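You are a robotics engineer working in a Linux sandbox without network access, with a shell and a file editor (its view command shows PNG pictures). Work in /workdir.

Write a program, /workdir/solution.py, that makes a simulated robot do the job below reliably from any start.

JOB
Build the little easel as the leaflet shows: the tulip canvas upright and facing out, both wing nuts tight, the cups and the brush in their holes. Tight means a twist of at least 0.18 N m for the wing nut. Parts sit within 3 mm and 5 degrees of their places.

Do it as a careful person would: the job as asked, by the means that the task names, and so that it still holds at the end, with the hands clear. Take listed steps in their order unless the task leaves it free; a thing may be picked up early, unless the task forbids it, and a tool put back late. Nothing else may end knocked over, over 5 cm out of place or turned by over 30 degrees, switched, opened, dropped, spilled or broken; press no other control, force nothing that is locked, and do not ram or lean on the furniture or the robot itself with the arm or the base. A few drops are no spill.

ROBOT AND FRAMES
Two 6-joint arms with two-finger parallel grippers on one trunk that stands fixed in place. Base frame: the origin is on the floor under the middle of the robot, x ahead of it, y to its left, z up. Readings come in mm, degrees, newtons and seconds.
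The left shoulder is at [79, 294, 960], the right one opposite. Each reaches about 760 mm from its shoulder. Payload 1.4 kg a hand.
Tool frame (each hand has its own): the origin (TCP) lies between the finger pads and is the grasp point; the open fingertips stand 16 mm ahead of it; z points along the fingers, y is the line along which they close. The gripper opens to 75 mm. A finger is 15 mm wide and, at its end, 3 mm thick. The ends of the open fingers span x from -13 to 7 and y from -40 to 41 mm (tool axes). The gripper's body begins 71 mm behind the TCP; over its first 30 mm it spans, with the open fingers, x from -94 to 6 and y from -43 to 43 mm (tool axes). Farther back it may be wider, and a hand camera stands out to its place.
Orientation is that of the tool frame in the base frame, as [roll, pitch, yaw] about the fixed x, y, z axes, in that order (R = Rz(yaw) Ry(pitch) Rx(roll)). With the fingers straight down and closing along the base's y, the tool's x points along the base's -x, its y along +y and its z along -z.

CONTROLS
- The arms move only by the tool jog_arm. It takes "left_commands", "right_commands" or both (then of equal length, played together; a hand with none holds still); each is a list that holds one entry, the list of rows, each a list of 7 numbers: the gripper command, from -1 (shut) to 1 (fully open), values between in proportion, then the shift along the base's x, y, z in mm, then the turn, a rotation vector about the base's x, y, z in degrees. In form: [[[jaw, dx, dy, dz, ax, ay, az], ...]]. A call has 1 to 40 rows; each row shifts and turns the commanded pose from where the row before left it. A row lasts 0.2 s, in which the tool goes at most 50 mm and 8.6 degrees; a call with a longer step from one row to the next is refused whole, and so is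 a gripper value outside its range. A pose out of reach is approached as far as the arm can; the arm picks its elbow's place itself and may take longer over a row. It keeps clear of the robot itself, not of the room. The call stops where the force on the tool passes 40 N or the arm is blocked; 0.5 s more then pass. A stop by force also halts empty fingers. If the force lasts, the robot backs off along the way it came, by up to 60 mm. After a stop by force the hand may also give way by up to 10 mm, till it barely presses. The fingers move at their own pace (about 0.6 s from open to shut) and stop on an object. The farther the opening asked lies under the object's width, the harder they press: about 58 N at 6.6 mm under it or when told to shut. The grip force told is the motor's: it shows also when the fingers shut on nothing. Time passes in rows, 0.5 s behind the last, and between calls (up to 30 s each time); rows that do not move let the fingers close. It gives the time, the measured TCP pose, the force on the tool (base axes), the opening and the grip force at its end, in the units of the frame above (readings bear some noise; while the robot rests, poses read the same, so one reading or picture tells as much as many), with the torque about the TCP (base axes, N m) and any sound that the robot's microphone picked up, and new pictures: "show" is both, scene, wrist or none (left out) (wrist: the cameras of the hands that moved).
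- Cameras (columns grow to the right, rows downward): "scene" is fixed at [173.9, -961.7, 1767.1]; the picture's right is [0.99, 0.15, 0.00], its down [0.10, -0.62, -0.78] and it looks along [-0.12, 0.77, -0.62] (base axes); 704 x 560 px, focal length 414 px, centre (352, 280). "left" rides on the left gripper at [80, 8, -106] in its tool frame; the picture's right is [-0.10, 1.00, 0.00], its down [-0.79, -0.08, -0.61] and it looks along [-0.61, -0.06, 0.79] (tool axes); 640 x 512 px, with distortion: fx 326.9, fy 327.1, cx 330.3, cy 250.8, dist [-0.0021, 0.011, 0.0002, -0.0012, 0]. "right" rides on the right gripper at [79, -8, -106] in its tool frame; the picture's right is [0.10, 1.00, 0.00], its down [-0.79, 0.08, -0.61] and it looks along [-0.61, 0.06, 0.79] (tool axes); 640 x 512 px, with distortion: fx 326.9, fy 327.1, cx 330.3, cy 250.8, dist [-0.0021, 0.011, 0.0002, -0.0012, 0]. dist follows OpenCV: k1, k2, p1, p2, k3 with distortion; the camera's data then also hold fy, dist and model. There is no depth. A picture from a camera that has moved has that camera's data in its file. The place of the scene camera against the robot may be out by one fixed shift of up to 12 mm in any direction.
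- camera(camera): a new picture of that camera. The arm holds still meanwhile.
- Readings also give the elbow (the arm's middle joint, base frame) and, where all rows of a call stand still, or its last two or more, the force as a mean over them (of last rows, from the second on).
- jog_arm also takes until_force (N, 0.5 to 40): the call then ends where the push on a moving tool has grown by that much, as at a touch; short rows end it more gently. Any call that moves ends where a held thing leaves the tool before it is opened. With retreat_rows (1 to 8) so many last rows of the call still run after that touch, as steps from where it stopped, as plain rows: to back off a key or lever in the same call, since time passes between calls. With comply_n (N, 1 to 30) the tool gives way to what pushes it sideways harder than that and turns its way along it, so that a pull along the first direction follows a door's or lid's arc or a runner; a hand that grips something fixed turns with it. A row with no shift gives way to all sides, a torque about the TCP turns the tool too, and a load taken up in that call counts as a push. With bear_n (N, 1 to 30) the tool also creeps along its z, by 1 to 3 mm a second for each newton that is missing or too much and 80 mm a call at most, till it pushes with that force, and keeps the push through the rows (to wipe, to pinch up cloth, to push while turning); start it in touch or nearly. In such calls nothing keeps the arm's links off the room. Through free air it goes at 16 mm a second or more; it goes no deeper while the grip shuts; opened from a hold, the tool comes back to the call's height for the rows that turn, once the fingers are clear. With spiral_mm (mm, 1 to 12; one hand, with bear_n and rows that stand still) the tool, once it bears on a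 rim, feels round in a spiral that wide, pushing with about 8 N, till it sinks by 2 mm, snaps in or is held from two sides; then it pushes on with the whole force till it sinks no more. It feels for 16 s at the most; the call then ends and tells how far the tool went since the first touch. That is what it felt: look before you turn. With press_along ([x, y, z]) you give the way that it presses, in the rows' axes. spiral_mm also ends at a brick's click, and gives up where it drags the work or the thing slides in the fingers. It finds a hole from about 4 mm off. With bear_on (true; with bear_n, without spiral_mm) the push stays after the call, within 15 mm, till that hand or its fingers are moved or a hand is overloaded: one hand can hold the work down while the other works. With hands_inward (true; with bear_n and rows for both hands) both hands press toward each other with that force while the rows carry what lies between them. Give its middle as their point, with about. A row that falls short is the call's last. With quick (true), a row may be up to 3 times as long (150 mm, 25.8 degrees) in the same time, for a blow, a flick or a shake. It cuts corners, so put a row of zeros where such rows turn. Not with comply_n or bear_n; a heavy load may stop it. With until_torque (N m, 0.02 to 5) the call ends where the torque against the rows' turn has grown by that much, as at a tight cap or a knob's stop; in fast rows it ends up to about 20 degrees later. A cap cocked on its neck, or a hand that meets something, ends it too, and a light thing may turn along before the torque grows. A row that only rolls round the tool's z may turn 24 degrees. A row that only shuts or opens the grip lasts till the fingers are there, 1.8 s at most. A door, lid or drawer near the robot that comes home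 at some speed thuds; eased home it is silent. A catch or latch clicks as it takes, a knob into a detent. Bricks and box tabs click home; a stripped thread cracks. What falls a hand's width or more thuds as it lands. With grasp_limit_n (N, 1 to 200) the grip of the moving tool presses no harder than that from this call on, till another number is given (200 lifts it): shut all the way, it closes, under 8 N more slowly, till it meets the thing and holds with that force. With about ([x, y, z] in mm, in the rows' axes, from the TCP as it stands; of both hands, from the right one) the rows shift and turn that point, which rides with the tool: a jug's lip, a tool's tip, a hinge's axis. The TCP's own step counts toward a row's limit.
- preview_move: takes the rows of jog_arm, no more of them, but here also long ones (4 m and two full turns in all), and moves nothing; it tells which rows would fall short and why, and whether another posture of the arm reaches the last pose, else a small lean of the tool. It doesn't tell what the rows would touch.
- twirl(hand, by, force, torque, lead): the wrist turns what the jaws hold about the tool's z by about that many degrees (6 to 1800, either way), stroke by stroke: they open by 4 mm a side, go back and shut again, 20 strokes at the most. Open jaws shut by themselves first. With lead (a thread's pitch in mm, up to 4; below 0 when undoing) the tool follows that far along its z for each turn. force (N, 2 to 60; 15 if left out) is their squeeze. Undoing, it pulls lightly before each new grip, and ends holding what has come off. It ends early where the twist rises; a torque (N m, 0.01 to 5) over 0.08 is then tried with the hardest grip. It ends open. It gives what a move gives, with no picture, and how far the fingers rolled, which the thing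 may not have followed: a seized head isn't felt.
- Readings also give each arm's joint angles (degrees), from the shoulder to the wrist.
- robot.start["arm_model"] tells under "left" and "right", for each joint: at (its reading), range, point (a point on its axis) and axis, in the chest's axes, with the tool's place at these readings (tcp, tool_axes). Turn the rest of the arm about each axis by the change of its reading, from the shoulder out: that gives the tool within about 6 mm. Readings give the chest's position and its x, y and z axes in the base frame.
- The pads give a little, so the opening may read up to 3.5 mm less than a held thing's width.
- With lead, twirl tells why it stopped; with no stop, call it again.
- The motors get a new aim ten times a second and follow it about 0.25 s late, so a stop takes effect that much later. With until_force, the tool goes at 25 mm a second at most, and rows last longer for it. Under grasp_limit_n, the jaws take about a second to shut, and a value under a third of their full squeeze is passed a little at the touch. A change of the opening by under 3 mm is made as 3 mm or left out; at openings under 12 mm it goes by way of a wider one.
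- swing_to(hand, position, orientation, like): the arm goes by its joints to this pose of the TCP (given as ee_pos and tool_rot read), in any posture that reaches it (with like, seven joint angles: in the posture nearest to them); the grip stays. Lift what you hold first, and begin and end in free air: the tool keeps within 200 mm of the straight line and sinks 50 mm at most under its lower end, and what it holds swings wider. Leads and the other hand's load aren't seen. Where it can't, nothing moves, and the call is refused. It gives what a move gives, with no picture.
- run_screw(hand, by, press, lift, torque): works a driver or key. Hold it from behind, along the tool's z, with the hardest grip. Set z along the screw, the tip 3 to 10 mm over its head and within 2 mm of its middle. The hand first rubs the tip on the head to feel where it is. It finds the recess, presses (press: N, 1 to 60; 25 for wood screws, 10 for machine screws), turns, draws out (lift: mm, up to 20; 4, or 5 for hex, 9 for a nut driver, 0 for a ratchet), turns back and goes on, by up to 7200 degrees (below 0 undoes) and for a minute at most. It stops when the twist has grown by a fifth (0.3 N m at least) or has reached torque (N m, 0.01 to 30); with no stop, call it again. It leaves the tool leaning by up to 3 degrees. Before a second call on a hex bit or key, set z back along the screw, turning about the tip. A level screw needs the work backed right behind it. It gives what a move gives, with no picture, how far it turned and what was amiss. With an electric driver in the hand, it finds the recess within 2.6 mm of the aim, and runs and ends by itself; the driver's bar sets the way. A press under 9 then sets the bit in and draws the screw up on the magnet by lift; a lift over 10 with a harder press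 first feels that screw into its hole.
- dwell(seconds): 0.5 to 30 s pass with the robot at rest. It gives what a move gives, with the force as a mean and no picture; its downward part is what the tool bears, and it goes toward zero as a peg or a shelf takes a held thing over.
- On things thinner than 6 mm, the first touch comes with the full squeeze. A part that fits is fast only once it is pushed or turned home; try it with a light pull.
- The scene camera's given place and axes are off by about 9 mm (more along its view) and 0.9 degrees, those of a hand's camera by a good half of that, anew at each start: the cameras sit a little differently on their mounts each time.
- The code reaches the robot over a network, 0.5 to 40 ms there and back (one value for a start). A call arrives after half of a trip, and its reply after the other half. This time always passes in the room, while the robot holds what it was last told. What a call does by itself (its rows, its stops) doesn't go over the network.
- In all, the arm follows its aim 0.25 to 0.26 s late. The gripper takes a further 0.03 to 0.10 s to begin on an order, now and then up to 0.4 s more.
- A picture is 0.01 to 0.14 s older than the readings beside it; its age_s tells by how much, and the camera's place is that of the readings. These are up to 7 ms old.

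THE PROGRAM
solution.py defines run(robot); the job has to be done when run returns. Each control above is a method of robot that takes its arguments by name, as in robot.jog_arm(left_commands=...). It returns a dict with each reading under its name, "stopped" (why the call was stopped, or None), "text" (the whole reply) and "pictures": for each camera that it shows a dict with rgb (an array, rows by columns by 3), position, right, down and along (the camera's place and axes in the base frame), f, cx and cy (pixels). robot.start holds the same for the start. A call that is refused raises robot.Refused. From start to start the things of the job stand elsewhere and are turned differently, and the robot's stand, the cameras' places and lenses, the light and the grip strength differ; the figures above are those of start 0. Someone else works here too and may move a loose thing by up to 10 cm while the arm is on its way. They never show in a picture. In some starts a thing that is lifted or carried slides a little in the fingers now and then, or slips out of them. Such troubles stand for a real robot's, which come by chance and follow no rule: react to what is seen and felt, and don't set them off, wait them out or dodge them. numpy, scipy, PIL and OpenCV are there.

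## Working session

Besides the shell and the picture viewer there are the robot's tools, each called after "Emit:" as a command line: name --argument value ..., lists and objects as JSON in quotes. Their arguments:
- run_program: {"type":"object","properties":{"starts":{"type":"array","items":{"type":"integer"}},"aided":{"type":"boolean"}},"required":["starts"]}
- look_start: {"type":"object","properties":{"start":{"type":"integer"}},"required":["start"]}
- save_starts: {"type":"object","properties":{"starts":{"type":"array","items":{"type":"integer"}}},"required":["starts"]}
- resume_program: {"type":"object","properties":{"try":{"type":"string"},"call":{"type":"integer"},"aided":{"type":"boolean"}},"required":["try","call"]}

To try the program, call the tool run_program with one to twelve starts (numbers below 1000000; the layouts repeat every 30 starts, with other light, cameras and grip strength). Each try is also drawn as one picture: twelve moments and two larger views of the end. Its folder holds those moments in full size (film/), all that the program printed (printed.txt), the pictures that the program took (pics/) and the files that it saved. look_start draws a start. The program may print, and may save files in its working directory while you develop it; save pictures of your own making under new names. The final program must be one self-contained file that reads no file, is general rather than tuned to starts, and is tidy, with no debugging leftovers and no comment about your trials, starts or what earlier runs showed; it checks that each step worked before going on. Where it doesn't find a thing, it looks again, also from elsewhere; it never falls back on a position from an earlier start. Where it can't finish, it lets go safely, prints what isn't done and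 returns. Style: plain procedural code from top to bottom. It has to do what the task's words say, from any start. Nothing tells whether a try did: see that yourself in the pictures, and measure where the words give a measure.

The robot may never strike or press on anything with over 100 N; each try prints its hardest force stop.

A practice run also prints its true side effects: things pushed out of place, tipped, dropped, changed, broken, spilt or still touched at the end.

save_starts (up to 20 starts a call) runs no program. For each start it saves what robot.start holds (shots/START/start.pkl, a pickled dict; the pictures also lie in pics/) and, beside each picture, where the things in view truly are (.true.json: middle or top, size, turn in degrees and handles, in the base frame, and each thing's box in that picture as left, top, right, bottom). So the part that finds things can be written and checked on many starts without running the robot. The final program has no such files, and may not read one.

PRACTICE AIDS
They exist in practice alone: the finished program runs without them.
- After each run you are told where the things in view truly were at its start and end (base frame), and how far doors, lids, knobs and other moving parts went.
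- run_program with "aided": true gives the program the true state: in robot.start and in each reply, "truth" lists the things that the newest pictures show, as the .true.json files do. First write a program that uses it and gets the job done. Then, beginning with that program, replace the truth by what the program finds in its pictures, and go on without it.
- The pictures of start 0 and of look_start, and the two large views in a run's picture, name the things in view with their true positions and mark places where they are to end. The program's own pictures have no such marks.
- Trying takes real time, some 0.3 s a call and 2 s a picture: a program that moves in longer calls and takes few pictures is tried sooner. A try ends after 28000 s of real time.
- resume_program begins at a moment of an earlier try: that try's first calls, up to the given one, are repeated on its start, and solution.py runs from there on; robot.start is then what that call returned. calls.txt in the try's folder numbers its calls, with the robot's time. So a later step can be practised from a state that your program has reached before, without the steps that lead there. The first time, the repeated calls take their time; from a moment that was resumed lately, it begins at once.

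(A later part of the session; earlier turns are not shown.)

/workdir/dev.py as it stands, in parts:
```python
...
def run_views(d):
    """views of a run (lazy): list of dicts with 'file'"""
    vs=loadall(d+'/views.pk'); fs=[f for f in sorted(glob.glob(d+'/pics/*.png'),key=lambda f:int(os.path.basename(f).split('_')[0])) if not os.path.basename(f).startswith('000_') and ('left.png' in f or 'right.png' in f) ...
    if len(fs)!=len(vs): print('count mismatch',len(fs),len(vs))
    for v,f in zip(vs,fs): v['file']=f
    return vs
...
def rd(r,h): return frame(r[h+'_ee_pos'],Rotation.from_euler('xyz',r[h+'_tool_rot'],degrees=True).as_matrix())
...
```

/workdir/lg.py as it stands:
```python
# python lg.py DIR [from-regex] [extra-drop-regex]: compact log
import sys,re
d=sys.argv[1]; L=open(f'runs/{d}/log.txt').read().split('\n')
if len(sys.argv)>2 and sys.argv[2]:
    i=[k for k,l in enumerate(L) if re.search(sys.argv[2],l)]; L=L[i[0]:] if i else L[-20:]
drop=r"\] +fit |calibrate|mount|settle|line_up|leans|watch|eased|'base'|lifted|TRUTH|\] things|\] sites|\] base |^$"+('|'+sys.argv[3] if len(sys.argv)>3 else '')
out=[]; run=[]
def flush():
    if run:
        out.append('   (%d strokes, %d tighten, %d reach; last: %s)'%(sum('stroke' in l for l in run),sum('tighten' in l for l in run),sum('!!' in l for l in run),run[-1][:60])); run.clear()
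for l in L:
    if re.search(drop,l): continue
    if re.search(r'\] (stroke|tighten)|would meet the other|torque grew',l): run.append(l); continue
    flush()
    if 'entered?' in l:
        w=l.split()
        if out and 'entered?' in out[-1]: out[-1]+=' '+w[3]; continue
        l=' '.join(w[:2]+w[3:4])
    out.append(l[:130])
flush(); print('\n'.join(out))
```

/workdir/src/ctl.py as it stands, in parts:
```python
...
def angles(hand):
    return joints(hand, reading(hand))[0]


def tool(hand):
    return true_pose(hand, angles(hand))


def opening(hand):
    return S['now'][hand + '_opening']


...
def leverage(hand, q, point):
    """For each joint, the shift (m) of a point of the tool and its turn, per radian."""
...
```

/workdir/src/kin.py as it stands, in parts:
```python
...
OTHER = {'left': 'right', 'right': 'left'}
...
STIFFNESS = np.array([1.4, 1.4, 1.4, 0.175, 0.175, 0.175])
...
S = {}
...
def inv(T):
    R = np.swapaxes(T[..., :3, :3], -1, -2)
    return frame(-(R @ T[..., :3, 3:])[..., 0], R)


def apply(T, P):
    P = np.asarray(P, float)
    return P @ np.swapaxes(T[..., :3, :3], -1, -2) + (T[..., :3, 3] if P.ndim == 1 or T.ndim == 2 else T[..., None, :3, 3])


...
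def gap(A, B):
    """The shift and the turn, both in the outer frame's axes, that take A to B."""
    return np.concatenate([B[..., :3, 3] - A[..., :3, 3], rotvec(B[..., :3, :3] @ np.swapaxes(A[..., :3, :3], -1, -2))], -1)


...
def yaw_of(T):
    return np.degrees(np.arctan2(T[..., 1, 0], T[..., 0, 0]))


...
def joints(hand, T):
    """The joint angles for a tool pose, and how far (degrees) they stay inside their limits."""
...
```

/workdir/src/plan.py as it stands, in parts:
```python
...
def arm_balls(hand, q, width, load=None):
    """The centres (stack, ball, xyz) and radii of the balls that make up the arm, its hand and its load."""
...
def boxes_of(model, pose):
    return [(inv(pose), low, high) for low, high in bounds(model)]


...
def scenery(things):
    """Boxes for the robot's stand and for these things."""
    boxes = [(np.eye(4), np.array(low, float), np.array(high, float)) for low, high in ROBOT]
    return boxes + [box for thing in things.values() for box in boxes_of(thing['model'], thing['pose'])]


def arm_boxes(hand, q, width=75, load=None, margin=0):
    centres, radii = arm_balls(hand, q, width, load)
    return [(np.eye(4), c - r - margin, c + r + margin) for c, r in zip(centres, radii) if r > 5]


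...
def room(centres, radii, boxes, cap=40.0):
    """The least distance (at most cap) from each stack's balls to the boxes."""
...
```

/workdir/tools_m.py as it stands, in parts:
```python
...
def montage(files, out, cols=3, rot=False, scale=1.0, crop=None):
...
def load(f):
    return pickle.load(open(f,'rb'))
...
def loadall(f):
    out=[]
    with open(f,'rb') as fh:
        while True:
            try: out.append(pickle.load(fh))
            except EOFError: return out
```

```bash
cd /workdir && python lg.py 040_start12 "" "placed upright" | cut -c1-160 | head -120
```

```text
[44] locate leaflet [0.77 0.68] [0.77 0.67] [0.74 0.67] [0.71 0.69]
[44] locate ledge [0.85 1.23] [0.85 0.95] [0.85 0.93] [0.46 1.23]
[44] locate rack [0.71 1.29] [0.75 1.  ] [0.71 0.91] [0.26 1.29]
[44] locate clamp [0.86 1.49] [0.86 1.23] [0.86 1.16] [0.89 0.91]
[44] locate upright 1 [0.76 1.14] [0.68 1.28] [0.74 1.04] [0.64 1.15]
[44] locate upright 2 [0.68 1.28] [0.64 1.15] [0.68 0.98] [0.64 0.97]
[44] locate crossbar [0.91 1.49] [0.91 1.49] [0.91 1.22] [0.91 1.22]
[44] locate stand [0.91 0.98] [0.91 0.98] [0.9  0.79] [0.91 0.76]
[44] tulips {-1: [0.0, np.float32(0.06209263), np.float32(0.07669981), np.float32(0.06658088), np.float32(0.067552805), np.float32
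[44] locate cup 1 [0.86 1.51] [0.86 1.51] [0.83 1.34] [0.82 1.34]
[44] locate cup 2 [0.83 1.34] [0.82 1.34] [0.22 0.64] [0.21 0.64]
[44] locate peg 1 [0.79 1.25] [0.76 1.1 ] [0.79 0.91] [0.61 1.25]
[44] locate peg 2 [0.76 1.1 ] [0.59 0.84] [0.38 1.1 ] [0.23 0.84]
[44] locate nut 1 [0.65 1.15] [0.63 1.15] [0.63 0.77] [0.63 0.77]
[44] locate nut 2 [0.63 0.77] [0.63 0.77]
 [ 858.  628.]]
[44] slide plan 3.42 [440.58  32.92 418.89  35.06 400.    40.  ] [] [('left', 31, np.float64(2.4))]
[52] gripped base 56.2 57.2 [1.11 0.3  0.92]
[57] slid [ 2.3  -1.82  3.86 -0.01 -0.44 -1.06]
[69] TROUBLE the base is not where it was
[73] locate base [1.  1.1] [1.  0.8] [1.   0.74] [1.   0.71]
[87] === MOVE peg 2 left 6.13 0.0 [-11.84 -58.82   0.  ]
[95] pushed along [-11.84 -58.82   0.  ] [-10.68 -58.56   0.54   0.07  -0.27   0.02]
[100] locate peg 2 [0.86 1.29] [0.87 0.6 ] [0.63 0.96] [0.4  1.29]
[100] === FIT upright 2 left 1.38
[109] gripped upright 2 15.1 57.4 [ 0.79 -0.1   0.39]
[120] entered? -12.81
[121] home? 0.01 [0.44 0.61 0.01]
[122] pushed 2.5 -0.51 [-0.96 -0.74 -0.51] [-0.32  0.33 -0.27] [1.3, 0.1, 2.4]
[128] === FIT upright 1 left 2.49
[138] gripped upright 1 15.1 57.8 [-0.44 -0.24 -0.42]
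[151] entered? -10.45
[152] home? 0.03 [0.22 1.8  0.03]
[153] pushed 2.5 -0.24 [ 0.25  2.11 -0.24] [0.29 0.18 0.11] [-5.1, -0.2, 2.4]
[159] === MOVE peg 1 left 6.33 0.0 [-11.79 -20.9    0.  ]
[167] pushed along [-11.79 -20.9    0.  ] [-4.   -9.27 -1.45  0.13  0.13  1.22]
[172] locate peg 1 [0.78 1.49] [0.78 0.6 ] [0.62 0.98] [0.32 1.49]
[172] === MOVE peg 2 left 5.48 0.0 [ -4.44 -23.59   0.  ]
[174] !! left stopped in row 19 (left hand): the arm was blocked; the commanded pose is now the measured one []
[174] TROUBLE the left arm was stopped on its way
[175] === MOVE peg 2 left 5.99 0.0 [ -7.77 -41.27   0.  ]
[182] pushed along [ -7.77 -41.27   0.  ] [ -8.45 -43.91   0.83   0.29  -0.48  -0.4 ]
[186] locate peg 2 [0.82 1.45] [0.81 0.6 ] [0.67 1.01] [0.24 1.45]
[186] === MOVE peg 1 left 6.53 0.0 [-13.59 -19.78   0.  ]
[191] pushed along [-13.59 -19.78   0.  ] [-12.77 -18.17  -1.56  -0.    -0.09  -0.21]
[196] locate peg 1 [0.79 1.27] [0.79 0.6 ] [0.66 0.9 ] [0.35 1.27]
[196] === MOVE peg 2 right 5.96 0.0 [-16.51  17.42   0.  ]
[203] pushed along [-16.51  17.42   0.  ] [-14.63  15.58  -1.78  -0.4   -0.47  -0.35]
[208] locate peg 2 [0.75 1.46] [0.62 1.06] [0.75 0.6 ] [0.22 1.46]
[208] === MOVE peg 1 right 6.01 0.0 [ 17.85 -16.04   0.  ]
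[216] pushed along [ 17.85 -16.04   0.  ] [ 17.71 -13.58   0.61  -0.1    0.04  -0.01]
[220] locate peg 1 [0.78 1.51] [0.78 0.6 ] [0.6 1. ] [0.76 0.48]
[220] === MOVE peg 2 left 5.6 0.0 [  4.58 -23.56   0.  ]
[227] pushed along [  4.58 -23.56   0.  ] [  5.1  -24.39   1.19  -0.12  -0.4    0.09]
[232] locate peg 2 [0.84 1.01] [0.84 0.6 ] [0.6  0.83] [0.37 0.72]
[232] === MOVE peg 1 right 5.77 0.0 [-23.98   0.91   0.  ]
[239] pushed along [-23.98   0.91   0.  ] [-19.71   0.76  -0.34   0.29  -0.78   0.  ]
[243] locate peg 1 [0.82 1.57] [0.82 0.6 ] [0.63 1.  ] [0.41 1.57]
[243] === MOVE peg 2 right 6.09 0.0 [ 6.24 23.17  0.  ]
[250] pushed along [ 6.24 23.17  0.  ] [ 6.57 24.4   3.75  0.16 -0.16  0.11]
[255] locate peg 2 [0.83 0.84] [0.67 1.31] [0.68 0.6 ] [0.33 1.31]
[255] === MOVE peg 1 right 5.89 0.0 [  0.49 -23.99   0.  ]
[263] pushed along [  0.49 -23.99   0.  ] [  1.15 -19.88  -0.76   0.77  -0.03   0.33]
[267] locate peg 1 [0.71 1.27] [0.71 0.6 ] [0.6  0.81] [0.29 1.27]
[267] === MOVE peg 2 left 5.7 0.0 [-11.57 -21.02   0.  ]
[274] pushed along [-11.57 -21.02   0.  ] [ -7.53 -16.8   -1.31   0.18  -0.3    0.69]
[279] locate peg 2 [0.85 1.12] [0.61 0.86] [0.61 0.6 ] [0.22 1.12]
[279] === MOVE peg 1 right 6.46 0.0 [  8.03 -59.46   0.  ]
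[280] resync right [-23.44  -8.65 -10.59  -2.04   6.14  -3.95]
[284] !! right stopped in row 1 (right hand): the arm was blocked (hand on something outside); the commanded pose is now the measu
[285] !! right stopped in row 3 (right hand): the arm was blocked (hand on something outside); the commanded pose is now the measu
[286] !! right stopped in row 23 (right hand): the arm was blocked (hand on something outside); the commanded pose is now the meas
[286] pushed along [  8.03 -59.46   0.  ] [-38.79 -26.84  -0.62   1.36  11.45  -5.62]
[287] !! right stopped in row 4 (right hand): the arm was blocked (hand on something outside); the commanded pose is now the measu
[289] resync right [ 6.19  3.08 -2.72 -2.41 -0.85  1.81]
[290] locate peg 1 [0.91 0.76] [0.58 0.56] [0.33 0.76] [0.2  0.56]
[290] === MOVE peg 2 left 5.74 0.0 [  7.68 -22.74   0.  ]
[296] pushed along [  7.68 -22.74   0.  ] [  9.88 -23.27   0.77  -0.11  -0.55  -0.4 ]
[301] locate peg 2 [0.89 1.49] [0.89 0.6 ] [0.63 1.15] [0.16 1.49]
[301] === MOVE peg 1 right 6.56 0.0 [  7.98 -59.47   0.  ]
[302] resync right [-1.15 -2.59 -5.85  0.21  0.16 -0.87]
[308] pushed along [  7.98 -59.47   0.  ] [  6.52 -51.11  -2.03   0.89   0.03   0.58]
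[312] locate peg 1 [0.66 1.18] [0.59 0.93] [0.25 1.18] [0.31 0.93]
[312] === MOVE peg 2 right 6.87 0.0 [23.89  2.31  0.  ]
[313] resync right [ 3.03  0.38  6.53 -0.05 -0.92  0.01]
[319] pushed along [23.89  2.31  0.  ] [23.95  4.35  0.15  0.1  -0.04 -0.31]
[322] resync right [-3.61  0.68 -7.57 -0.49  1.11 -0.23]
[323] locate peg 2 [0.92 1.05] [0.93 0.63] [0.92 0.6 ] [0.84 0.51]
[323] === MOVE peg 1 right 5.7 0.0 [  4.76 -23.52   0.  ]
[324] resync right [ 3.76 -1.58  8.58 -0.63 -0.48  0.06]
[329] pushed along [  4.76 -23.52   0.  ] [  4.89 -14.96  -0.68   0.96  -0.33   0.77]
[333] locate peg 1 [0.67 1.29] [0.57 0.88] [0.67 0.6 ] [0.37 1.29]
[333] === MOVE peg 2 left 5.92 0.0 [  0.82 -23.99   0.  ]
[339] pushed along [  0.82 -23.99   0.  ] [  2.62 -24.4    0.73   0.1   -0.54  -0.45]
[344] locate peg 2 [0.85 1.33] [0.85 0.6 ] [0.56 0.88] [0.6  0.63]
[344] === MOVE peg 1 right 5.66 0.0 [-14.97  18.76   0.  ]
[350] pushed along [-14.97  18.76   0.  ] [-12.25  15.6   -2.64  -0.25  -0.16  -0.55]
[354] locate peg 1 [0.76 1.47] [0.77 0.6 ] [0.63 0.99] [0.59 0.89]
[354] === MOVE peg 2 right 6.08 0.0 [-1.3  23.96  0.  ]
[360] pushed along [-1.3  23.96  0.  ] [-1.13 24.82  0.78 -0.11 -0.12  0.21]
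[363] resync right [-2.15  2.93 -6.75  0.35  0.53  0.18]
[364] locate peg 2 [0.82 1.23] [0.63 0.97] [0.57 0.74] [0.39 1.23]
[364] === MOVE peg 1 right 5.76 0.0 [ -0.78 -23.99   0.  ]
[371] pushed along [ -0.78 -23.99   0.  ] [  0.09 -18.39  -0.91   0.84   0.07   0.44]
[375] locate peg 1 [0.76 1.39] [0.76 0.6 ] [0.66 0.78] [0.3  1.39]
[375] === MOVE peg 2 right 7.44 0.0 [-5.05 59.79  0.  ]
[376] resync right [ 3.16 -1.83  9.21  0.21 -0.33 -0.25]
[381] pushed along [-5.05 59.79  0.  ] [-4.71 60.63 -0.92  0.33 -0.42  0.1 ]
[384] resync right [-0.66 -0.15 -6.38 -0.03 -0.52  0.43]
[386] locate peg 2 [0.82 1.55] [0.65 1.12] [0.42 1.55] [0.28 1.12]
[386] === MOVE peg 1 right 5.64 0.0 [ -2.69 -23.85   0.  ]
[394] pushed along [ -2.69 -23.85   0.  ] [ -2.03 -18.68  -1.31   0.74  -0.28   0.36]
[398] locate peg 1 [0.81 1.48] [0.81 0.6 ] [0.63 0.94] [0.52 0.74]
[398] === MOVE peg 2 left 5.75 0.0 [ -9.4  -22.08   0.  ]
[404] pushed along [ -9.4  -22.08   0.  ] [ -3.72 -18.64  -1.05   0.21  -0.83   0.31]
[409] locate peg 2 [0.88 1.26] [0.88 0.93] [0.88 0.6 ] [0.63 0.93]
[409] === MOVE peg 1 right 5.95 0.0 [-11.77 -40.32   0.  ]
[416] pushed along [-11.77 -40.32   0.  ] [-11.37 -36.38  -2.54   0.15  -0.07   0.29]
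[420] locate peg 1 [0.76 1.27] [0.55 0.78] [0.34 0.95] [0.36 0.84]
[420] === MOVE peg 2 right 6.06 0.0 [-17.78  16.12   0.  ]
```

```bash
cd /workdir && export OMP_NUM_THREADS=1 && sed -n 1,8p dev.py | cut -c1-200; grep -n "sites\|things\|study\|'base'" runs/040_start12/log.txt | cut -c1-330 | head -20; python - <<'E'
exec(open('dev.py').read())
d='runs/040_start12'
for v in run_views(d):
    if 55<v['n']<100: print(v['n'],[(np.round(t['centre'],1).tolist(),t['yaw']) for t in v['truth'] or [] if t['name']=='easel base'],end=' ')
E
```

```text
import sys,os,glob
os.chdir('/workdir')
for f in ('kin','vis','models','parts','ctl','plan','find'):
    if os.path.exists(f'src/{f}.py'): exec(compile(open(f'src/{f}.py').read(),f'src/{f}.py','exec'))
from tools_m import *
np.set_printoptions(precision=2,suppress=True,linewidth=180)
def campose(p): return frame(p['position'],Rotation.from_matrix(np.array([p['right'],p['down'],p['along']]).T).as_matrix())
def draw(view,items,scale=3,crop=None,pad=15,flip=True):
864:[44] things {'base': [441.0, 33.0, -95.0], 'leaflet': [659.0, -44.0, -89.0], 'ledge': [454.0, -389.0, -169.0], 'rack': [514.0, -181.0, -0.0], 'brush': [514.0, -181.0, -0.0], 'washer 1': [514.0, -236.0, -0.0], 'washer 2': [514.0, -281.0, -0.0], 'clamp': [438.0, 306.0, -88.0], 'upright 1': [254.0, 166.0, 87.0], 'upright 2': [3
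866:[44] sites [441.  33.] -95: inf [415.  20.] -90: 33.9 [400.  40.] -90: 33.7 [415.  60.] -80: 39.6 [430.   0.] -100: inf [430.  60.] -100: inf [415.  40.] -110: inf [385.  20.] -90: 34.6 [400.  20.] -110: inf [430.  40.] -70: inf [415.  20.] -80: inf [430.   0.] -70: inf [400.  40.] -80: 36.2 [415.   0.] -110: inf [415.  60.]
875:[62]   fit study n 294 sup 0.92 [ 2.05  2.12 -0.2  -0.18  0.46  0.25]
877:[64]   fit study n 220 sup 0.97 [-2.47 -1.82  0.49 -0.43  0.55 -0.29]
879:[66]   fit study n 173 sup 0.99 [-0.84  1.13  0.97 -0.31  0.5  -0.05]
881:[69]   fit study n 262 sup 0.28 [ 0.09  0.5  -3.37  0.93  0.93  1.44]
906:[76]   fit study n 227 sup 0.96 [-0.04 -2.72  0.39 -0.39  0.44 -0.46]
908:[78]   fit study n 190 sup 1.0 [ 0.09  0.36 -0.21 -0.27  0.35  0.25]
910:[80]   fit study n 252 sup 0.96 [ 0.27  0.25  0.15 -0.29  0.36  0.14]
912:[83]   fit study n 280 sup 0.9 [-0.05  0.93  0.85  0.41  0.9   0.06]
914:[85]   fit study n 285 sup 0.98 [-2.33  2.06  1.71  0.36  0.88  0.46]
916:[87]   fit study n 248 sup 0.88 [-1.03  1.83  1.82  0.45  0.45  0.27]
60 [([403.0, 40.0, 753.0], -91.0)] 62 [([403.0, 40.0, 753.0], -91.0)] 64 [([403.0, 40.0, 753.0], -91.0)] 66 [([403.0, 40.0, 753.0], -91.0)] 69 [([460.0, 10.0, 753.0], -90.0)] 73 [([460.0, 10.0, 753.0], -90.0)] 76 [([460.0, 10.0, 753.0], -90.0)] 78 [([460.0, 10.0, 753.0], -90.0)] 80 [([460.0, 10.0, 753.0], -90.0)] 83 [([460.0, 10.0, 753.0], -90.0)] 85 [([460.0, 10.0, 753.0], -90.0)] 87 [([460.0, 10.0, 753.0], -90.0)] 90 [([460.0, 10.0, 753.0], -90.0)] 
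```

```bash
cd /workdir && grep -n "" runs/040_start29/log.txt | grep -A32 -m1 "MOVE canvas" | cut -c1-170 | cut -d: -f2-; grep -h "!!" runs/040*/log.txt | grep -v "other arm\|torque" | cut -c1-120 | sort | uniq | head -40
```

```text
[333] === MOVE canvas left 12.1 3 [337.08 335.98]
[336]   fit canvas n 79 sup 0.97 [ 1.2   3.83  0.32 -0.09  0.01  0.36]
[340]   settle [ 1.29 -0.07  2.49] [1.38 0.33 0.18] [-0.47 -0.07 -1.71]
[342]   settle [-0.77 -0.59 -1.72] [-0.98  0.43 -1.12]
[343] gripped canvas 11.1 57.0 [-0.87  0.53 -1.12]
[346] lifted [-0.63  0.79 -3.87 -0.    0.39 -0.04]
[349]   settle [0.87 1.85 1.28] [ 0.57  0.55 -0.41]
[354] resync left [ 5.39  8.86 10.46  1.9  -1.15 -0.19]
[355]   fit canvas n 153 sup 1.0 [ 3.42 -1.   -0.84  0.02  0.57 -0.52]
[355]   fit canvas n 153 sup 1.0 [ 0.    0.   -0.84  0.02  0.57  0.  ]
[355]   fit canvas n 153 sup 1.0 [-1.5  -1.02 -0.84  0.    0.57 -1.99]
[355]   fit canvas n 153 sup 1.0 [ 0.    0.   -0.84  0.02  0.57  0.  ]
[355]   fit canvas n 153 sup 1.0 [-1.5  -1.02 -0.84  0.    0.57 -1.99]
[355]   fit canvas n 153 sup 1.0 [ 0.    0.   -0.84  0.02  0.57  0.  ]
[355]   fit canvas n 156 sup 0.27 [-1.74 -2.57  0.    0.09  0.07 -1.85]
[355]   fit canvas n 156 sup 0.27 [-0.01 -0.01  0.02  0.09  0.07  0.  ]
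[355]   fit canvas n 156 sup 0.27 [-1.74 -2.57  0.    0.09  0.07 -1.85]
[355]   fit canvas n 156 sup 0.27 [-0.01 -0.01  0.02  0.09  0.07  0.  ]
[355]   fit canvas n 152 sup 0.5 [ -4.32 -10.87   0.2    0.08   0.35  -1.9 ]
[355]   fit canvas n 153 sup 0.5 [-0.13 -0.38  0.24  0.09  0.34  0.01]
[355]   fit canvas n 152 sup 0.5 [ -4.32 -10.87   0.2    0.08   0.35  -1.9 ]
[355]   fit canvas n 153 sup 0.5 [-0.13 -0.38  0.24  0.09  0.34  0.01]
[355]   fit canvas n 159 sup 0.47 [ -6.87 -19.7    0.12   0.06   0.34  -1.94]
[355]   fit canvas n 154 sup 0.47 [-0.45 -1.33  0.19  0.09  0.34  0.03]
[355]   fit canvas n 159 sup 0.47 [ -6.87 -19.7    0.12   0.06   0.34  -1.94]
[355]   fit canvas n 154 sup 0.47 [-0.45 -1.33  0.19  0.09  0.34  0.03]
[355]   fit canvas n 157 sup 0.18 [ -5.85 -27.25  -0.13  -0.02  -0.02  -1.9 ]
[355]   fit canvas n 156 sup 0.27 [-1.64 -5.07 -0.25  0.09  0.06  0.03]
[355]   fit canvas n 157 sup 0.18 [ -5.85 -27.25  -0.13  -0.02  -0.02  -1.9 ]
[355]   fit canvas n 156 sup 0.27 [-1.64 -5.07 -0.25  0.09  0.06  0.03]
[355] locate canvas [1.   0.78] [1.   0.78] [1.  0.6] [0.5 0.7]
[355] === FIT canvas left 1.15
[356] resync left [ -3.76  -8.7  -11.5   -1.51  -1.57  -1.2 ]
[1113] !! left stopped in row 4 (left hand): the arm was blocked (hand on something outside); the commanded pose is now 
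[1114] !! left stopped in row 1 (left hand): the arm was blocked (hand on something outside); the commanded pose is now 
[1115] !! left stopped in row 4 (left hand): the arm was blocked (hand on something outside); the commanded pose is now 
[1116] !! left stopped in row 4 (left hand): the arm was blocked (hand on something outside); the commanded pose is now 
[131] !! left stopped in row 1 (left hand): the held thing left the tool; the commanded pose is now the measured one []
[1638] !! left stopped in row 4 (left hand): the arm was blocked (hand on something outside); the commanded pose is now 
[1639] !! left stopped in row 1 (left hand): the arm was blocked (hand on something outside); the commanded pose is now 
[1640] !! left stopped in row 3 (left hand): the force on the tool passed its limit at 44 N (the readings are from after
[1641] !! left stopped in row 3 (left hand): the force on the tool passed its limit at 47 N (the readings are from after
[174] !! left stopped in row 19 (left hand): the arm was blocked; the commanded pose is now the measured one []
[284] !! right stopped in row 1 (right hand): the arm was blocked (hand on something outside); the commanded pose is now
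[285] !! right stopped in row 3 (right hand): the arm was blocked (hand on something outside); the commanded pose is now
[286] !! right stopped in row 23 (right hand): the arm was blocked (hand on something outside); the commanded pose is no
[287] !! right stopped in row 4 (right hand): the arm was blocked (hand on something outside); the commanded pose is now
[524] !! left stopped in row 27 (left hand): the arm was blocked (hand on something outside); the commanded pose is now 
```

```bash
cd /workdir && export OMP_NUM_THREADS=1 && grep -c resync runs/040*/log.txt; python - <<'E'
exec(open('dev.py').read())
def show(d,a,b):
    for c in loadall('runs/'+d+'/calls.pk'):
        if a<=c['n']<=b:
            n=c['now'];h=c['hand']; R=rd(n,h); A=c['aims'][-1]
            print(c['n'],h[0],c['rows'],'aim',A[:3,3].round(0),'off',gap(A,R)[:3].round(1),'dq',(joints(h,R)[0]-joints(h,A)[0]).round(1),'q',joints(h,R)[0].round(0),'F',n[h+'_force'],n[h+'_opening'],(n['stopped'] or '')[:20])
show('040_start29',346,362); print(); show('040_start5',452,466); print(); show('040_start5',521,536)
E
```

```text
runs/040_start0/log.txt:0
runs/040_start10/log.txt:0
runs/040_start12/log.txt:12
runs/040_start15/log.txt:5
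runs/040_start18/log.txt:0
runs/040_start23/log.txt:0
runs/040_start29/log.txt:7
runs/040_start5/log.txt:9
346 l 4 aim [569. 363. 860.] off [-1.1  0.2 -6.5] dq [-0.   0.8 -0.1  0.  -0.  -0.1] q [  0.  59.  47.  71.  98. -90.] F [-3.8, -0.9, -3.7] 11.1 
347 l 33 aim [335. 334. 869.] off [1.  2.  0.2] dq [-0.2  0.1 -0.3 -0.   0.2 -0.2] q [-19.  16. 114.  54.  83.  54.] F [2.0, 0.8, -0.1] 11.1 
348 l 4 aim [335. 334. 829.] off [0.6 2.3 0.3] dq [-0.3  0.1 -0.3  0.2  0.1 -0.3] q [-19.  21. 118.  46.  83.  54.] F [-0.4, -0.4, 1.0] 11.1 
349 l 1 aim [335. 333. 829.] off [ 0.8  2.  -0.8] dq [-0.3  0.3 -0.2 -0.1  0.1 -0.3] q [-19.  21. 119.  46.  83.  54.] F [-1.2, -0.1, -1.5] 11.1 
350 l 3 aim [335. 333. 822.] off [1.7 3.  0.2] dq [-0.4  0.2 -0.4  0.   0.1 -0.3] q [-19.  22. 119.  44.  83.  54.] F [-0.5, 0.1, -0.4] 11.1 
351 l 3 aim [335. 334. 821.] off [ 1.3  1.3 -0.2] dq [-0.2  0.3 -0.4  0.1 -0.1 -0.3] q [-19.  22. 119.  44.  83.  54.] F [0.2, -0.7, 1.1] 21.1 
352 l 6 aim [336. 334. 865.] off [-0.   0.7 -3.3] dq [-0.2  0.6  0.1 -0.4 -0.  -0.1] q [-19.  17. 115.  53.  83.  54.] F [-0.3, -0.3, -1.5] 21.1 
353 l 10 aim [249. 481. 999.] off [ 2.5  0.6 -1.8] dq [ 0.3  0.7 -0.2 -0.2  0.1  0.3] q [-43.  -1. 101.  71.  88. -13.] F [0.0, -0.8, -1.0] 75.1 
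354 l 9 aim [331. 311. 844.] off [ 5.5  8.9 10.5] dq [-0.7 -1.1 -1.1  1.   2.  -0.9] q [  6.  16. 117.  46. 104. -13.] F [0.6, 2.0, 6.1] 74.7 
356 l 15 aim [338. 330. 869.] off [ -3.8  -8.7 -11.5] dq [ 0.8 -1.   4.1 -4.6 -1.6 -0.2] q [ -2.   3. 130.  39. 107.  68.] F [0.6, -1.3, 0.2] 75.1 
358 l 4 aim [334. 321. 888.] off [-1.4  0.6 -1.2] dq [ 0.  -0.3  0.7 -0.4  0.3  0.3] q [ -2.  -0. 126.  46. 107.  69.] F [1.1, -0.3, 0.7] 75.1 
359 l 12 aim [249. 481. 999.] off [-1.1  0.6 -1. ] dq [-0.2 -0.2  0.4 -0.3  0.2  0.3] q [-43.  -2. 101.  71.  88. -13.] F [-2.1, -4.1, -2.3] 75.1 
360 l 9 aim [364. 327. 843.] off [-1.4  1.2  1.6] dq [-0.3 -0.7  0.6 -0.2 -0.1  0.2] q [  3.  23. 110.  47. 102. -13.] F [-0.4, -0.3, 0.4] 75.1 
362 l 9 aim [249. 481. 999.] off [-0.2  1.9 -2.2] dq [-0.3  0.1  0.4 -0.6  0.  -0.1] q [-43.  -1. 101.  71.  88. -13.] F [0.2, -0.9, -1.5] 75.1 

452 l 3 aim [424.  88. 955.] off [-0.2  0.4 -3. ] dq [-0.1 -0.1  0.9 -0.8 -0.2  0.1] q [21. 23. 86. 62. 83. 95.] F [1.0, 0.1, -0.5] 31.0 
453 l 6 aim [422.  92. 999.] off [ 0.9 -0.6 -1.4] dq [-0.1  0.   0.4 -0.6 -0.3  0.2] q [21. 22. 76. 72. 83. 95.] F [-2.4, 1.7, -0.9] 31.0 
455 r 20 aim [ 251. -474.  999.] off [ 0.8  1.4 -0.6] dq [ 0.3 -0.1  0.2 -0.1 -0.1  0.1] q [-42.  -1. 100.  73.  87. -13.] F [3.4, -1.9, 2.2] 74.6 
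456 l 22 aim [ 445. -153.  833.] off [-0.2 -1.6 -7.6] dq [-0.   1.5 -1.4  0.8 -0.4  0.6] q [ 54.  57.  62.  26. 115.  38.] F [2.3, -5.8, 0.1] 74.6 
458 l 4 aim [ 436. -153.  854.] off [1.2 3.4 0.6] dq [-0.3 -0.8  1.4 -0.9 -0.3 -0.6] q [ 55.  53.  64.  28. 115.  38.] F [-3.4, 5.9, -1.5] 74.6 
459 l 29 aim [ 240.  500. 1006.] off [2.5 2.3 5.8] dq [-0.1  0.5 -1.7  0.8 -0.4 -0.3] q [-47.  -6. 102.  67.  87. -18.] F [0.8, 0.9, 1.3] 74.6 
460 r 23 aim [ 491. -153.  843.] off [-0.  -0.8  0.1] dq [-0.   0.1 -0.2  0.2  0.2  0.4] q [  20.   37.   87.   50.   79. -108.] F [-3.0, -1.1, -0.3] 74.6 
462 r 23 aim [ 251. -474.  999.] off [ 2.5  0.2 -0.3] dq [ 0.4  0.2 -0.1 -0.3  0.   0.2] q [-41.  -1. 100.  72.  88. -13.] F [0.7, -0.5, -0.1] 74.6 
463 l 30 aim [ 447. -151.  833.] off [-2.3 -2.7  5.4] dq [ 0.3 -0.5 -0.3  0.5  0.1  0.4] q [ 54.  55.  63.  25. 115.  37.] F [0.5, -1.9, 1.4] 74.6 
465 l 2 aim [ 452. -154.  817.] off [ 0.2  2.4 -2.2] dq [-0.2 -0.3  1.  -0.7 -0.3  0. ] q [ 53.  58.  63.  22. 115.  36.] F [-2.6, 3.5, 1.3] 35.6 
466 l 2 aim [ 452. -154.  796.] off [ 1.   0.7 -0.6] dq [-0.1  0.1 -0.  -0.1  0.1  0.1] q [ 54.  60.  64.  20. 115.  37.] F [0.7, -0.9, 1.0] 35.6 

521 r 11 aim [ 256. -203.  841.] off [0.5 0.5 1. ] dq [ 0.2 -0.6  0.2 -0.3  0.2  0.5] q [ 13.  24. 117.  58.  72.  -1.] F [1.3, -0.1, 0.5] 75.0 
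523 r 11 aim [ 251. -474.  999.] off [ 0.8  1.3 -2.5] dq [ 0.2  0.   0.5 -0.4 -0.2  0.5] q [-42.  -1. 101.  72.  87. -13.] F [-0.1, 0.6, -1.4] 75.0 
524 l 27 aim [527. -35. 818.] off [-20.   51.8  48.5] dq [-0.9 -3.3 -6.3 19.2  7.2 -2.8] q [ 34.  60.  40.  63.  91. -21.] F [9.0, -5.6, 0.5] 29.3 stopped in row 27 (l
525 l 4 aim [507.  17. 896.] off [ 7.  -8.1  8.3] dq [ 0.  -3.   4.4 -5.1 -0.8  0.5] q [ 34.  60.  33.  68.  90. -21.] F [-7.8, 5.3, -1.6] 29.3 
526 l 8 aim [527. -35. 818.] off [ 6.3 -8.5 -5.7] dq [ 0.   0.6  0.8 -3.8 -0.6  1.3] q [ 35.  64.  47.  41.  83. -17.] F [9.5, -7.5, -0.3] 29.3 
528 l 4 aim [533. -43. 842.] off [ 0.6 -0.5  8.5] dq [ 0.  -1.3  0.8 -0.4 -0.  -0.2] q [ 35.  62.  43.  46.  83. -17.] F [-4.5, 2.7, -1.4] 29.3 
529 l 26 aim [ 240.  500. 1006.] off [ 1.  -2.3 12.6] dq [ 0.3 -1.  -1.9  1.7 -0.3 -0.2] q [-47.  -7. 102.  68.  87. -17.] F [0.9, 2.0, 2.6] 74.8 
530 r 19 aim [523. -29. 839.] off [ 0.9 -1.3  0.6] dq [-0.2 -0.1  0.1 -0.1 -0.1 -0. ] q [19. 67. 39. 65. 67. 62.] F [-4.1, -0.8, 0.3] 75.0 
532 r 19 aim [ 251. -474.  999.] off [ 1.5  2.1 -2.5] dq [ 0.3  0.1  0.5 -0.4 -0.4  0.3] q [-42.  -1. 101.  72.  87. -13.] F [2.7, -4.6, 1.8] 75.0 
533 l 26 aim [529. -32. 818.] off [ -3.    4.1 -16.1] dq [-0.   2.5 -1.9  1.6  0.4 -0.2] q [ 35.  66.  45.  46.  84. -18.] F [9.7, -6.4, 0.2] 30.1 
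535 l 1 aim [528. -34. 799.] off [ 4.1 -3.7 15.8] dq [ 0.  -2.   0.8 -1.   0.   0.4] q [ 35.  62.  50.  40.  84. -17.] F [9.2, -5.5, -0.4] 30.1 
536 l 2 aim [528. -34. 778.] off [ 2.5 -4.7 18.5] dq [ 0.2 -2.9  2.  -1.6  0.1  0.5] q [ 35.  63.  53.  36.  84. -17.] F [1.3, -0.3, 2.3] 30.1 
```

```bash
cd /workdir && export OMP_NUM_THREADS=1 && grep -n "STIFFNESS\|^Q_LOW\|^Q_HIGH\|^ARM_" src/kin.py; python - <<'E'
exec(open('dev.py').read())
X=[];Y=[]
for s in (0,18,23):
    for c in loadall('runs/040_start%d/calls.pk'%s):
        n=c['now'];h=c['hand']
        if n['stopped'] or 'reach' in n['text']: break
        R=rd(n,h); A=c['aims'][-1]; q=joints(h,R)[0]
        W=np.concatenate([n[h+'_force'],n[h+'_ft_torque']])
        X.append(leverage(h,q,(0,0,0))@W); Y.append(q-joints(h,A)[0])
X=np.array(X);Y=np.array(Y); print(len(X))
for j in range(6):
    k=(X[:,j]@Y[:,j])/(Y[:,j]@Y[:,j]); print(j,'K',round(k,3),STIFFNESS[j],'dq std',Y[:,j].std().round(2),'resid',(Y[:,j]-X[:,j]/k).std().round(2),'corr',np.corrcoef(X[:,j],Y[:,j])[0,1].round(2))
E
ls runs/040_start5/film | head -20
```

```text
16:Q_LOW = np.array([-148.0, -88.0, 2.0, -88.0, 2.0, -118.0])
17:Q_HIGH = np.array([173.0, 118.0, 175.0, 88.0, 178.0, 118.0])
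18:STIFFNESS = np.array([1.4, 1.4, 1.4, 0.175, 0.175, 0.175])
161:ARM_USUAL = np.array([0] * 6 + [0, 0.02, 0.08, 0.45, 0.45, 0] + [0] * 9)
162:ARM_SPREAD = np.array([0.5, 0.8, 0.8, 2, 1.5, 3] + [1e-3, 0.02, 0.08, 0.2, 0.3, 1e-3] + [2.5, 2.5, 3] + [0.4, 0.4, 0.7, 0.2, 0.2, 0.15])
1004
0 K 0.493 1.4 dq std 0.21 resid 0.83 corr 0.25
1 K 0.392 1.4 dq std 0.45 resid 1.42 corr 0.32
2 K 0.415 1.4 dq std 0.51 resid 2.07 corr 0.23
3 K -0.031 0.175 dq std 0.57 resid 19.48 corr -0.04
4 K 0.129 0.175 dq std 0.49 resid 1.24 corr 0.37
5 K 0.122 0.175 dq std 0.54 resid 0.9 corr 0.52
00_0s.png
01_36s.png
02_110s.png
03_148s.png
04_223s.png
05_311s.png
06_479s.png
07_708s.png
08_976s.png
09_1142s.png
10_1336s.png
11_1504s.png
```

```bash
cd /workdir && export OMP_NUM_THREADS=1 && cat sim.py | head -60; grep -n "^52[3-9] \|^53[0-6] " runs/040_start5/calls.txt | cut -c1-60; python - <<'E'
exec(open('dev.py').read())
c=[c for c in loadall('runs/040_start5/calls.pk') if c['n']==524][0]; print(c['now']['text'])
ims=[cv2.imread(v['file'])[::-1,::-1] for v in run_views('runs/040_start5') if v['n'] in (527,531,534)]
montage([np.ascontiguousarray(i) for i in ims]+[cv2.imread('runs/040_start5/film/09_1142s.png')],'tmp/a.png',2)
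E
```

```text
# offline planning test: python sim.py 0,1,2 [v]
exec(open('/workdir/fake.py').read())
def layout(k):
    now={'time':0}
    for h in SIDE:
        P=posture(h,250,480,1000,30,10); now.update({h+'_ee_pos':P[:3,3],h+'_tool_rot':Rotation.from_matrix(P[:3,:3]).as_euler('xyz',degrees=True),h+'_opening':75,h+'_gripper_force':0})
    begin(Fake(now)); S['things'],S['table']=pickle.load(open(f'layouts/{k}.pk','rb'))
    v=pickle.load(open('tmp/cal_35.pk','rb'))[2][-1]
    for h in SIDE: S['blank'][h]=dict({k:v[k] for k in ('fx','fy','cx','cy','dist')},hand=h); S['blank'][h]['blocked']=np.zeros((512,640),np.uint8); S['blank'][h]['blocked']=cover(S['blank'][h],gripper(75),inv(S['mount'][h]),3)
def follow_base(*a): return True
def is_there(*a): return True
def see_fitted(view,name,step):
    t=S['things'][name]; t['looks']=t.get('looks',0)+1
    return frame(step['out']*(14 if t['looks']==1 else 0))@step['goal'],S['things']['base']['pose']
def study_base(*a): pass
def hunt(name): S['doubts'].discard(name)
def insert(step,goal,hands): settle(hands[0],way_in(step,goal,step['lead'])); glide(hands[0],way_in(step,goal,{'washer':3,'peg':14}.get(step['kind'],0)))
def watch(*a): return []
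OUT=[]
def log(*a):
    if VERB[0] and a[0] not in('  settle','gripped','lifted'): print(round(time.time()-t0),*[round(float(x),2) if isinstance(x,(float,np.floating)) else x for x in a],flush=True)
    if a[0]=='=== MOVE': OUT.append('mv(%s %s %.0f%s)'%(a[1],a[2][0],a[3],' a%d'%a[4] if a[4] else ' DRAG%s'%a[5][:2].round() if a[5] is not None and len(a[5])==3 else ''))
    if a[0]=='=== FIT': OUT.append('%s%s%.0f'%(a[1][:3],a[2][0].upper(),a[3]))
    if a[0]=='TROUBLE':
        OUT.append('[%s]'%a[1])
        if sum(o[0]=='[' for o in OUT)>2: raise a[1]
    if a[0]=='pinch': OUT.append('pinch%.0f/%.0f'%tuple(a[1]))
    if a[0]=='slid': OUT.append('slide')
def plot(extra=()):
    im=np.full((400,700,3),255,np.uint8)
    def px(P): return np.int32(np.c_[350-P[:,1]/2,440-P[:,0]/2])
    for n,t in list(S['things'].items())+list(extra):
        for b in t['model']['solids'][:(1 if n=='leaflet' else 99)]: cv2.polylines(im,[cv2.convexHull(px(apply(t['pose'],b['corners'])))],True,(0,0,0) if n else (0,0,255),1)
        if n=='base':
            for c,a,r in BASE['rings']: cv2.circle(im,tuple(px(apply(t['pose'],[c]))[0].tolist()),int(r/2),(255,0,0),1)
        cv2.putText(im,n,tuple(px(t['pose'][None,:3,3])[0].tolist()),0,.35,(0,120,0))
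    cv2.rectangle(im,(350-218,440-82),(350+218,400),(128,128,128),-1)
    for x in range(200,801,100): cv2.putText(im,str(x),(0,440-x//2),0,.3,(0,0,0))
    for y in range(-600,601,100): cv2.putText(im,str(y),(340-y//2,10),0,.3,(0,0,0))
    return im
if __name__=='__main__':
  VERB[0]=len(sys.argv)>2
  for k in map(int,sys.argv[1].split(',')):
    layout(k); t0=time.time(); OUT.clear()
    try:
        while S['done']<len(STEPS):
            if any(t["kind"]==STEPS[S['done']]['kind'] for t in S['things'].values()): finish_step()
            else: S['done']+=1; S['things']['base']=easel(S['things']['base']['pose']); OUT.append('-')
    except Trouble as e: pickle.dump({k:v for k,v in S.items() if k!='robot'},open(f'tmp/fail{k}.pk','wb')); OUT.append('FAILED %s'%e)
    print(k,'site' in S and (S['site'][:2,3].round(),round(float(yaw_of(S['site'])))),' '.join(OUT),'%.0fs'%(time.time()-t0),flush=True)
523:523 1076.4 s jog_arm
524:524 1082.8 s jog_arm
525:525 1084.2 s jog_arm
526:526 1088.1 s jog_arm
527:527 1088.1 s camera
528:528 1089.5 s jog_arm
529:529 1095.6 s jog_arm
530:530 1099.9 s jog_arm
531:531 1099.9 s camera
532:532 1107.0 s jog_arm
533:533 1112.8 s jog_arm
534:534 1112.8 s camera
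535:535 1113.7 s jog_arm
536:536 1114.7 s jog_arm
time: 1082.8
left_ee_pos: [507.4, 17.1, 866.0]
left_tool_rot: [173.2, 15.0, 123.7]
left_force: [9.0, -5.6, 0.5]
left_ft_torque: [0.09, 0.05, 0.01]
left_opening: 29.3
left_gripper_force: 0.1
left_joint angles: [34.3, 59.9, 0.0, 40.3, 63.3, 90.8, -21.2]
left_elbow: [264.9, 160.1, 1092.0]
right_ee_pos: [251.6, -473.4, 996.9]
right_tool_rot: [179.2, 8.4, 151.4]
right_force: [0.2, -0.2, 0.2]
right_ft_torque: [-0.02, 0.01, -0.03]
right_opening: 75.0
right_gripper_force: 0.0
right_joint angles: [-41.6, -0.9, 0.0, 100.7, 72.2, 87.3, -12.9]
right_elbow: [72.0, -311.1, 1224.1]
left joints allow a turn about the tool's z of: [100.0, -140.0]
chest position: [0.2, 0.1, 959.9]
chest axes: [[1.0, -0.0001, 0.0], [0.0001, 1.0, 0.0], [0.0, 0.0, 1.0]]
stops so far: 1
stopped in row 27 (left hand): the arm was blocked (hand on something outside); the commanded pose is now the measured one
```

View /workdir/tmp/a.png

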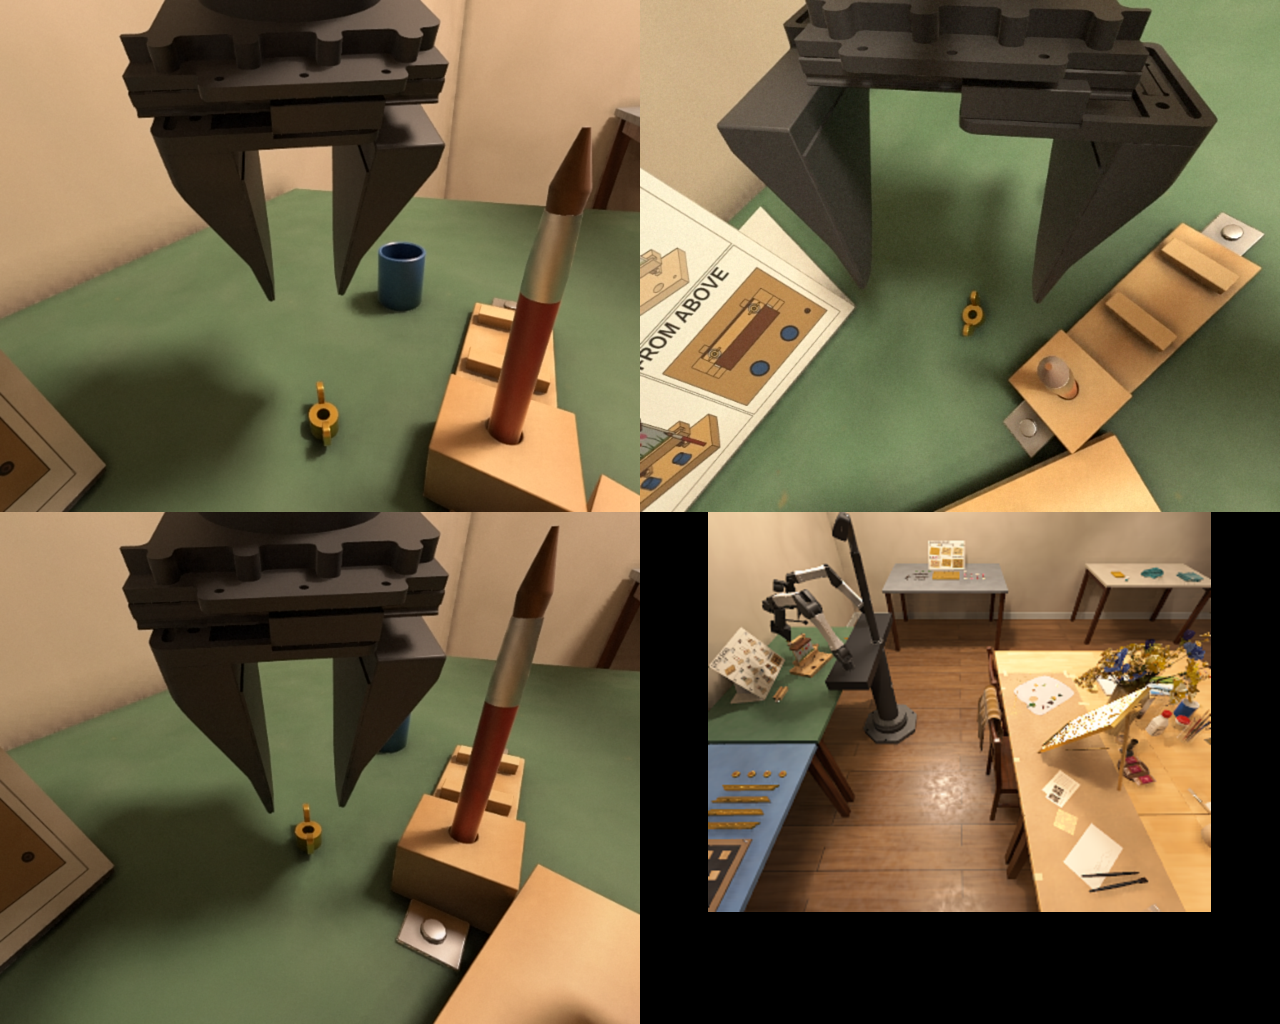

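```bash
cd /workdir && export OMP_NUM_THREADS=1 && sed -n 1,12p fake.py | cut -c1-180; cat > tmp/near.py <<'E'
# python tmp/near.py DIR n1,n2 : nearest things to the arm at those calls
exec(open('/workdir/sim.py').read().split("if __name__")[0])
from tools_m import loadall
d='runs/'+sys.argv[1]
import glob
for n in map(int,sys.argv[2].split(',')):
    k=max(k for k in [int(f.split('_')[-1][:-3]) for f in glob.glob(d+'/state_*.pk')] if k<=n)
    s,now,extra=pickle.load(open(d+'/state_%d.pk'%k,'rb')); S.clear(); S.update(s)
    c=[c for c in loadall(d+'/calls.pk') if c['n']==n][0]; S['now']=c['now']; h=c['hand']
    C,R=arm_balls(h,angles(h)[None],opening(h)); out=[]
    things=dict(S['things']); boxes={n:boxes_of(t['model'],t['pose']) for n,t in things.items()}; boxes['robot']=scenery({}); boxes['other']=arm_boxes(OTHER[h],angles(OTHER[h]))
    for name,b in boxes.items():
        r=room(C[0][:,None],np.zeros(1),b,200)-R; i=r.argmin(); out.append((round(r[i],1),name,'ball',apply(inv(tool(h)),C[0][i]).round(0).tolist(),R[i],'at',C[0][i].round(0).tolist()))
    print(n,h,'tcp',tool(h)[:3,3].round(0),'base',S['things']['base']['pose'][:2,3].round(0),round(float(yaw_of(S['things']['base']['pose']))))
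    for o in sorted(out)[:3]: print('   ',*o)
E
python tmp/near.py 040_start5 524,526,533; python tmp/near.py 040_start12 174,280,284;  python tmp/near.py 040_start15 1113,1638
```

```text
# offline kinematic stand-in, for planner tests
import sys,os,glob,time,pickle,json
os.chdir('/workdir')
FILES=['kin','vis','models','parts','devlog','ctl','plan','find','work','job']
for f in FILES:
    if os.path.exists(f'src/{f}.py'): exec(compile(open(f'src/{f}.py').read(),f'src/{f}.py','exec'))
from tools_m import *
VERB=[0]
def log(*a):
    if VERB[0]: print(*[round(float(x),2) if isinstance(x,(float,np.floating)) else x for x in a])
def log_call(*a): D['n']+=1
def log_fit(*a): pass
524 left tcp [512.  35. 858.] base [397. 111.] -106
    14.0 base ball [91.0, 8.0, -124.0] 14.0 at [450.0, 123.0, 967.0]
    39.0 brush ball [-22.0, -24.0, -35.0] 9.0 at [501.0, 6.0, 894.0]
    79.5 rack ball [-4.0, -16.0, 14.0] 1.5 at [503.0, 21.0, 843.0]
526 left tcp [539. -25. 797.] base [397. 111.] -106
    14.0 brush ball [-12.0, -27.0, -82.0] 21.0 at [505.0, -25.0, 878.0]
    19.0 base ball [91.0, 8.0, -124.0] 14.0 at [467.0, 85.0, 877.0]
    27.5 nut 2 ball [4.0, -16.0, 14.0] 1.5 at [527.0, -36.0, 783.0]
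533 left tcp [531. -10. 789.] base [397. 111.] -106
    12.0 base ball [91.0, 8.0, -124.0] 14.0 at [463.0, 94.0, 880.0]
    12.0 brush ball [-12.0, -27.0, -82.0] 21.0 at [501.0, -15.0, 871.0]
    21.5 nut 2 ball [4.0, -17.0, 14.0] 1.5 at [518.0, -20.0, 774.0]
174 left tcp [588.  92. 790.] base [461.  10.] -90
    19.0 canvas ball [25.0, 0.0, -122.0] 13.0 at [502.0, 159.0, 850.0]
    21.0 base ball [-12.0, -27.0, -82.0] 21.0 at [530.0, 105.0, 854.0]
    28.5 peg 2 ball [4.0, -2.0, 15.0] 1.5 at [593.0, 85.0, 777.0]
280 right tcp [571. -88. 775.] base [461.  10.] -90
    -7.0 brush ball [50.0, 0.0, -122.0] 13.0 at [517.0, -170.0, 863.0]
    3.0 base ball [-48.0, -0.0, -125.0] 40.0 at [535.0, -83.0, 904.0]
    19.5 peg 1 ball [4.0, -2.0, 14.0] 1.5 at [577.0, -87.0, 761.0]
284 right tcp [ 569. -100.  764.] base [461.  10.] -90
    -6.0 base ball [-46.0, 0.0, -160.0] 42.0 at [522.0, -85.0, 923.0]
    -3.0 brush ball [50.0, 0.0, -122.0] 13.0 at [509.0, -166.0, 861.0]
    11.5 peg 1 ball [-4.0, -2.0, 14.0] 1.5 at [577.0, -95.0, 752.0]
1113 left tcp [ 345. -170.  770.] base [399.  46.] -87
    -8.0 base ball [92.0, 12.0, -114.0] 14.0 at [317.0, -26.0, 769.0]
    29.0 cup 2 ball [-12.0, -27.0, -82.0] 21.0 at [303.0, -123.0, 830.0]
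    96.0 robot ball [-87.0, -67.0, -482.0] 48.0 at [189.0, 124.0, 1136.0]
1638 left tcp [ 343. -143.  770.] base [399.  46.] -87
    13.5 cup 2 ball [-6.0, -18.0, -48.0] 11.5 at [308.0, -119.0, 799.0]
    26.0 base ball [92.0, 12.0, -114.0] 14.0 at [281.0, -12.0, 748.0]
    57.0 robot ball [-44.0, -0.0, -240.0] 45.0 at [248.0, 17.0, 928.0]
```

```bash
cd /workdir && export OMP_NUM_THREADS=1 && python - <<'E'
exec(open('dev.py').read())
import collections,re
cnt=collections.Counter()
for d in glob.glob('runs/03[5-9]*')+glob.glob('runs/040*'):
    if not os.path.exists(d+'/calls.pk'): continue
    for c in loadall(d+'/calls.pk'):
        for l in c['now']['text'].split('\n'):
            if not re.match(r'(time|left_|right_|chest|stops so|left joints|right joints)',l): cnt[re.sub(r'[-\d.]+','#',l).replace('left hand','H').replace('right hand','H')[:330]]+=1
for k,v in cnt.most_common(25): print(v,k)
E
grep -l swing_to src/*.py src_old/* 2>/dev/null; cat build.sh
```

```text
869 H out of reach, approached as far as the arm can: row # (row #: the arm would meet the other arm; short by # mm and # degrees)
11 stopped in row # (H): the arm was blocked (hand on something outside); the commanded pose is now the measured one
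4 H out of reach, approached as far as the arm can: row # (row #: the arm can't take that pose from this posture; short by # mm and # degrees)
4 stopped in row # (H): the torque grew by the amount asked; the commanded pose is now the measured one
3 stopped in row # (H): the held thing left the tool; the commanded pose is now the measured one
2 H out of reach, approached as far as the arm can: row # (row #: joint # at its end (# is at the shoulder); short by # mm and # degrees)
2 stopped in row # (H): the force on the tool passed its limit at # N (the readings are from after the stop); the commanded pose is now the measured one
1 the left forearm leant on something, up to # N
1 stopped in row # (H): the arm was blocked; the commanded pose is now the measured one
1 heard: thud
#!/bin/bash
cd /workdir/src; cat kin.py vis.py models.py parts.py devlog.py ctl.py plan.py work.py "$@" > ../solution.py
cd ..; python lint.py
```

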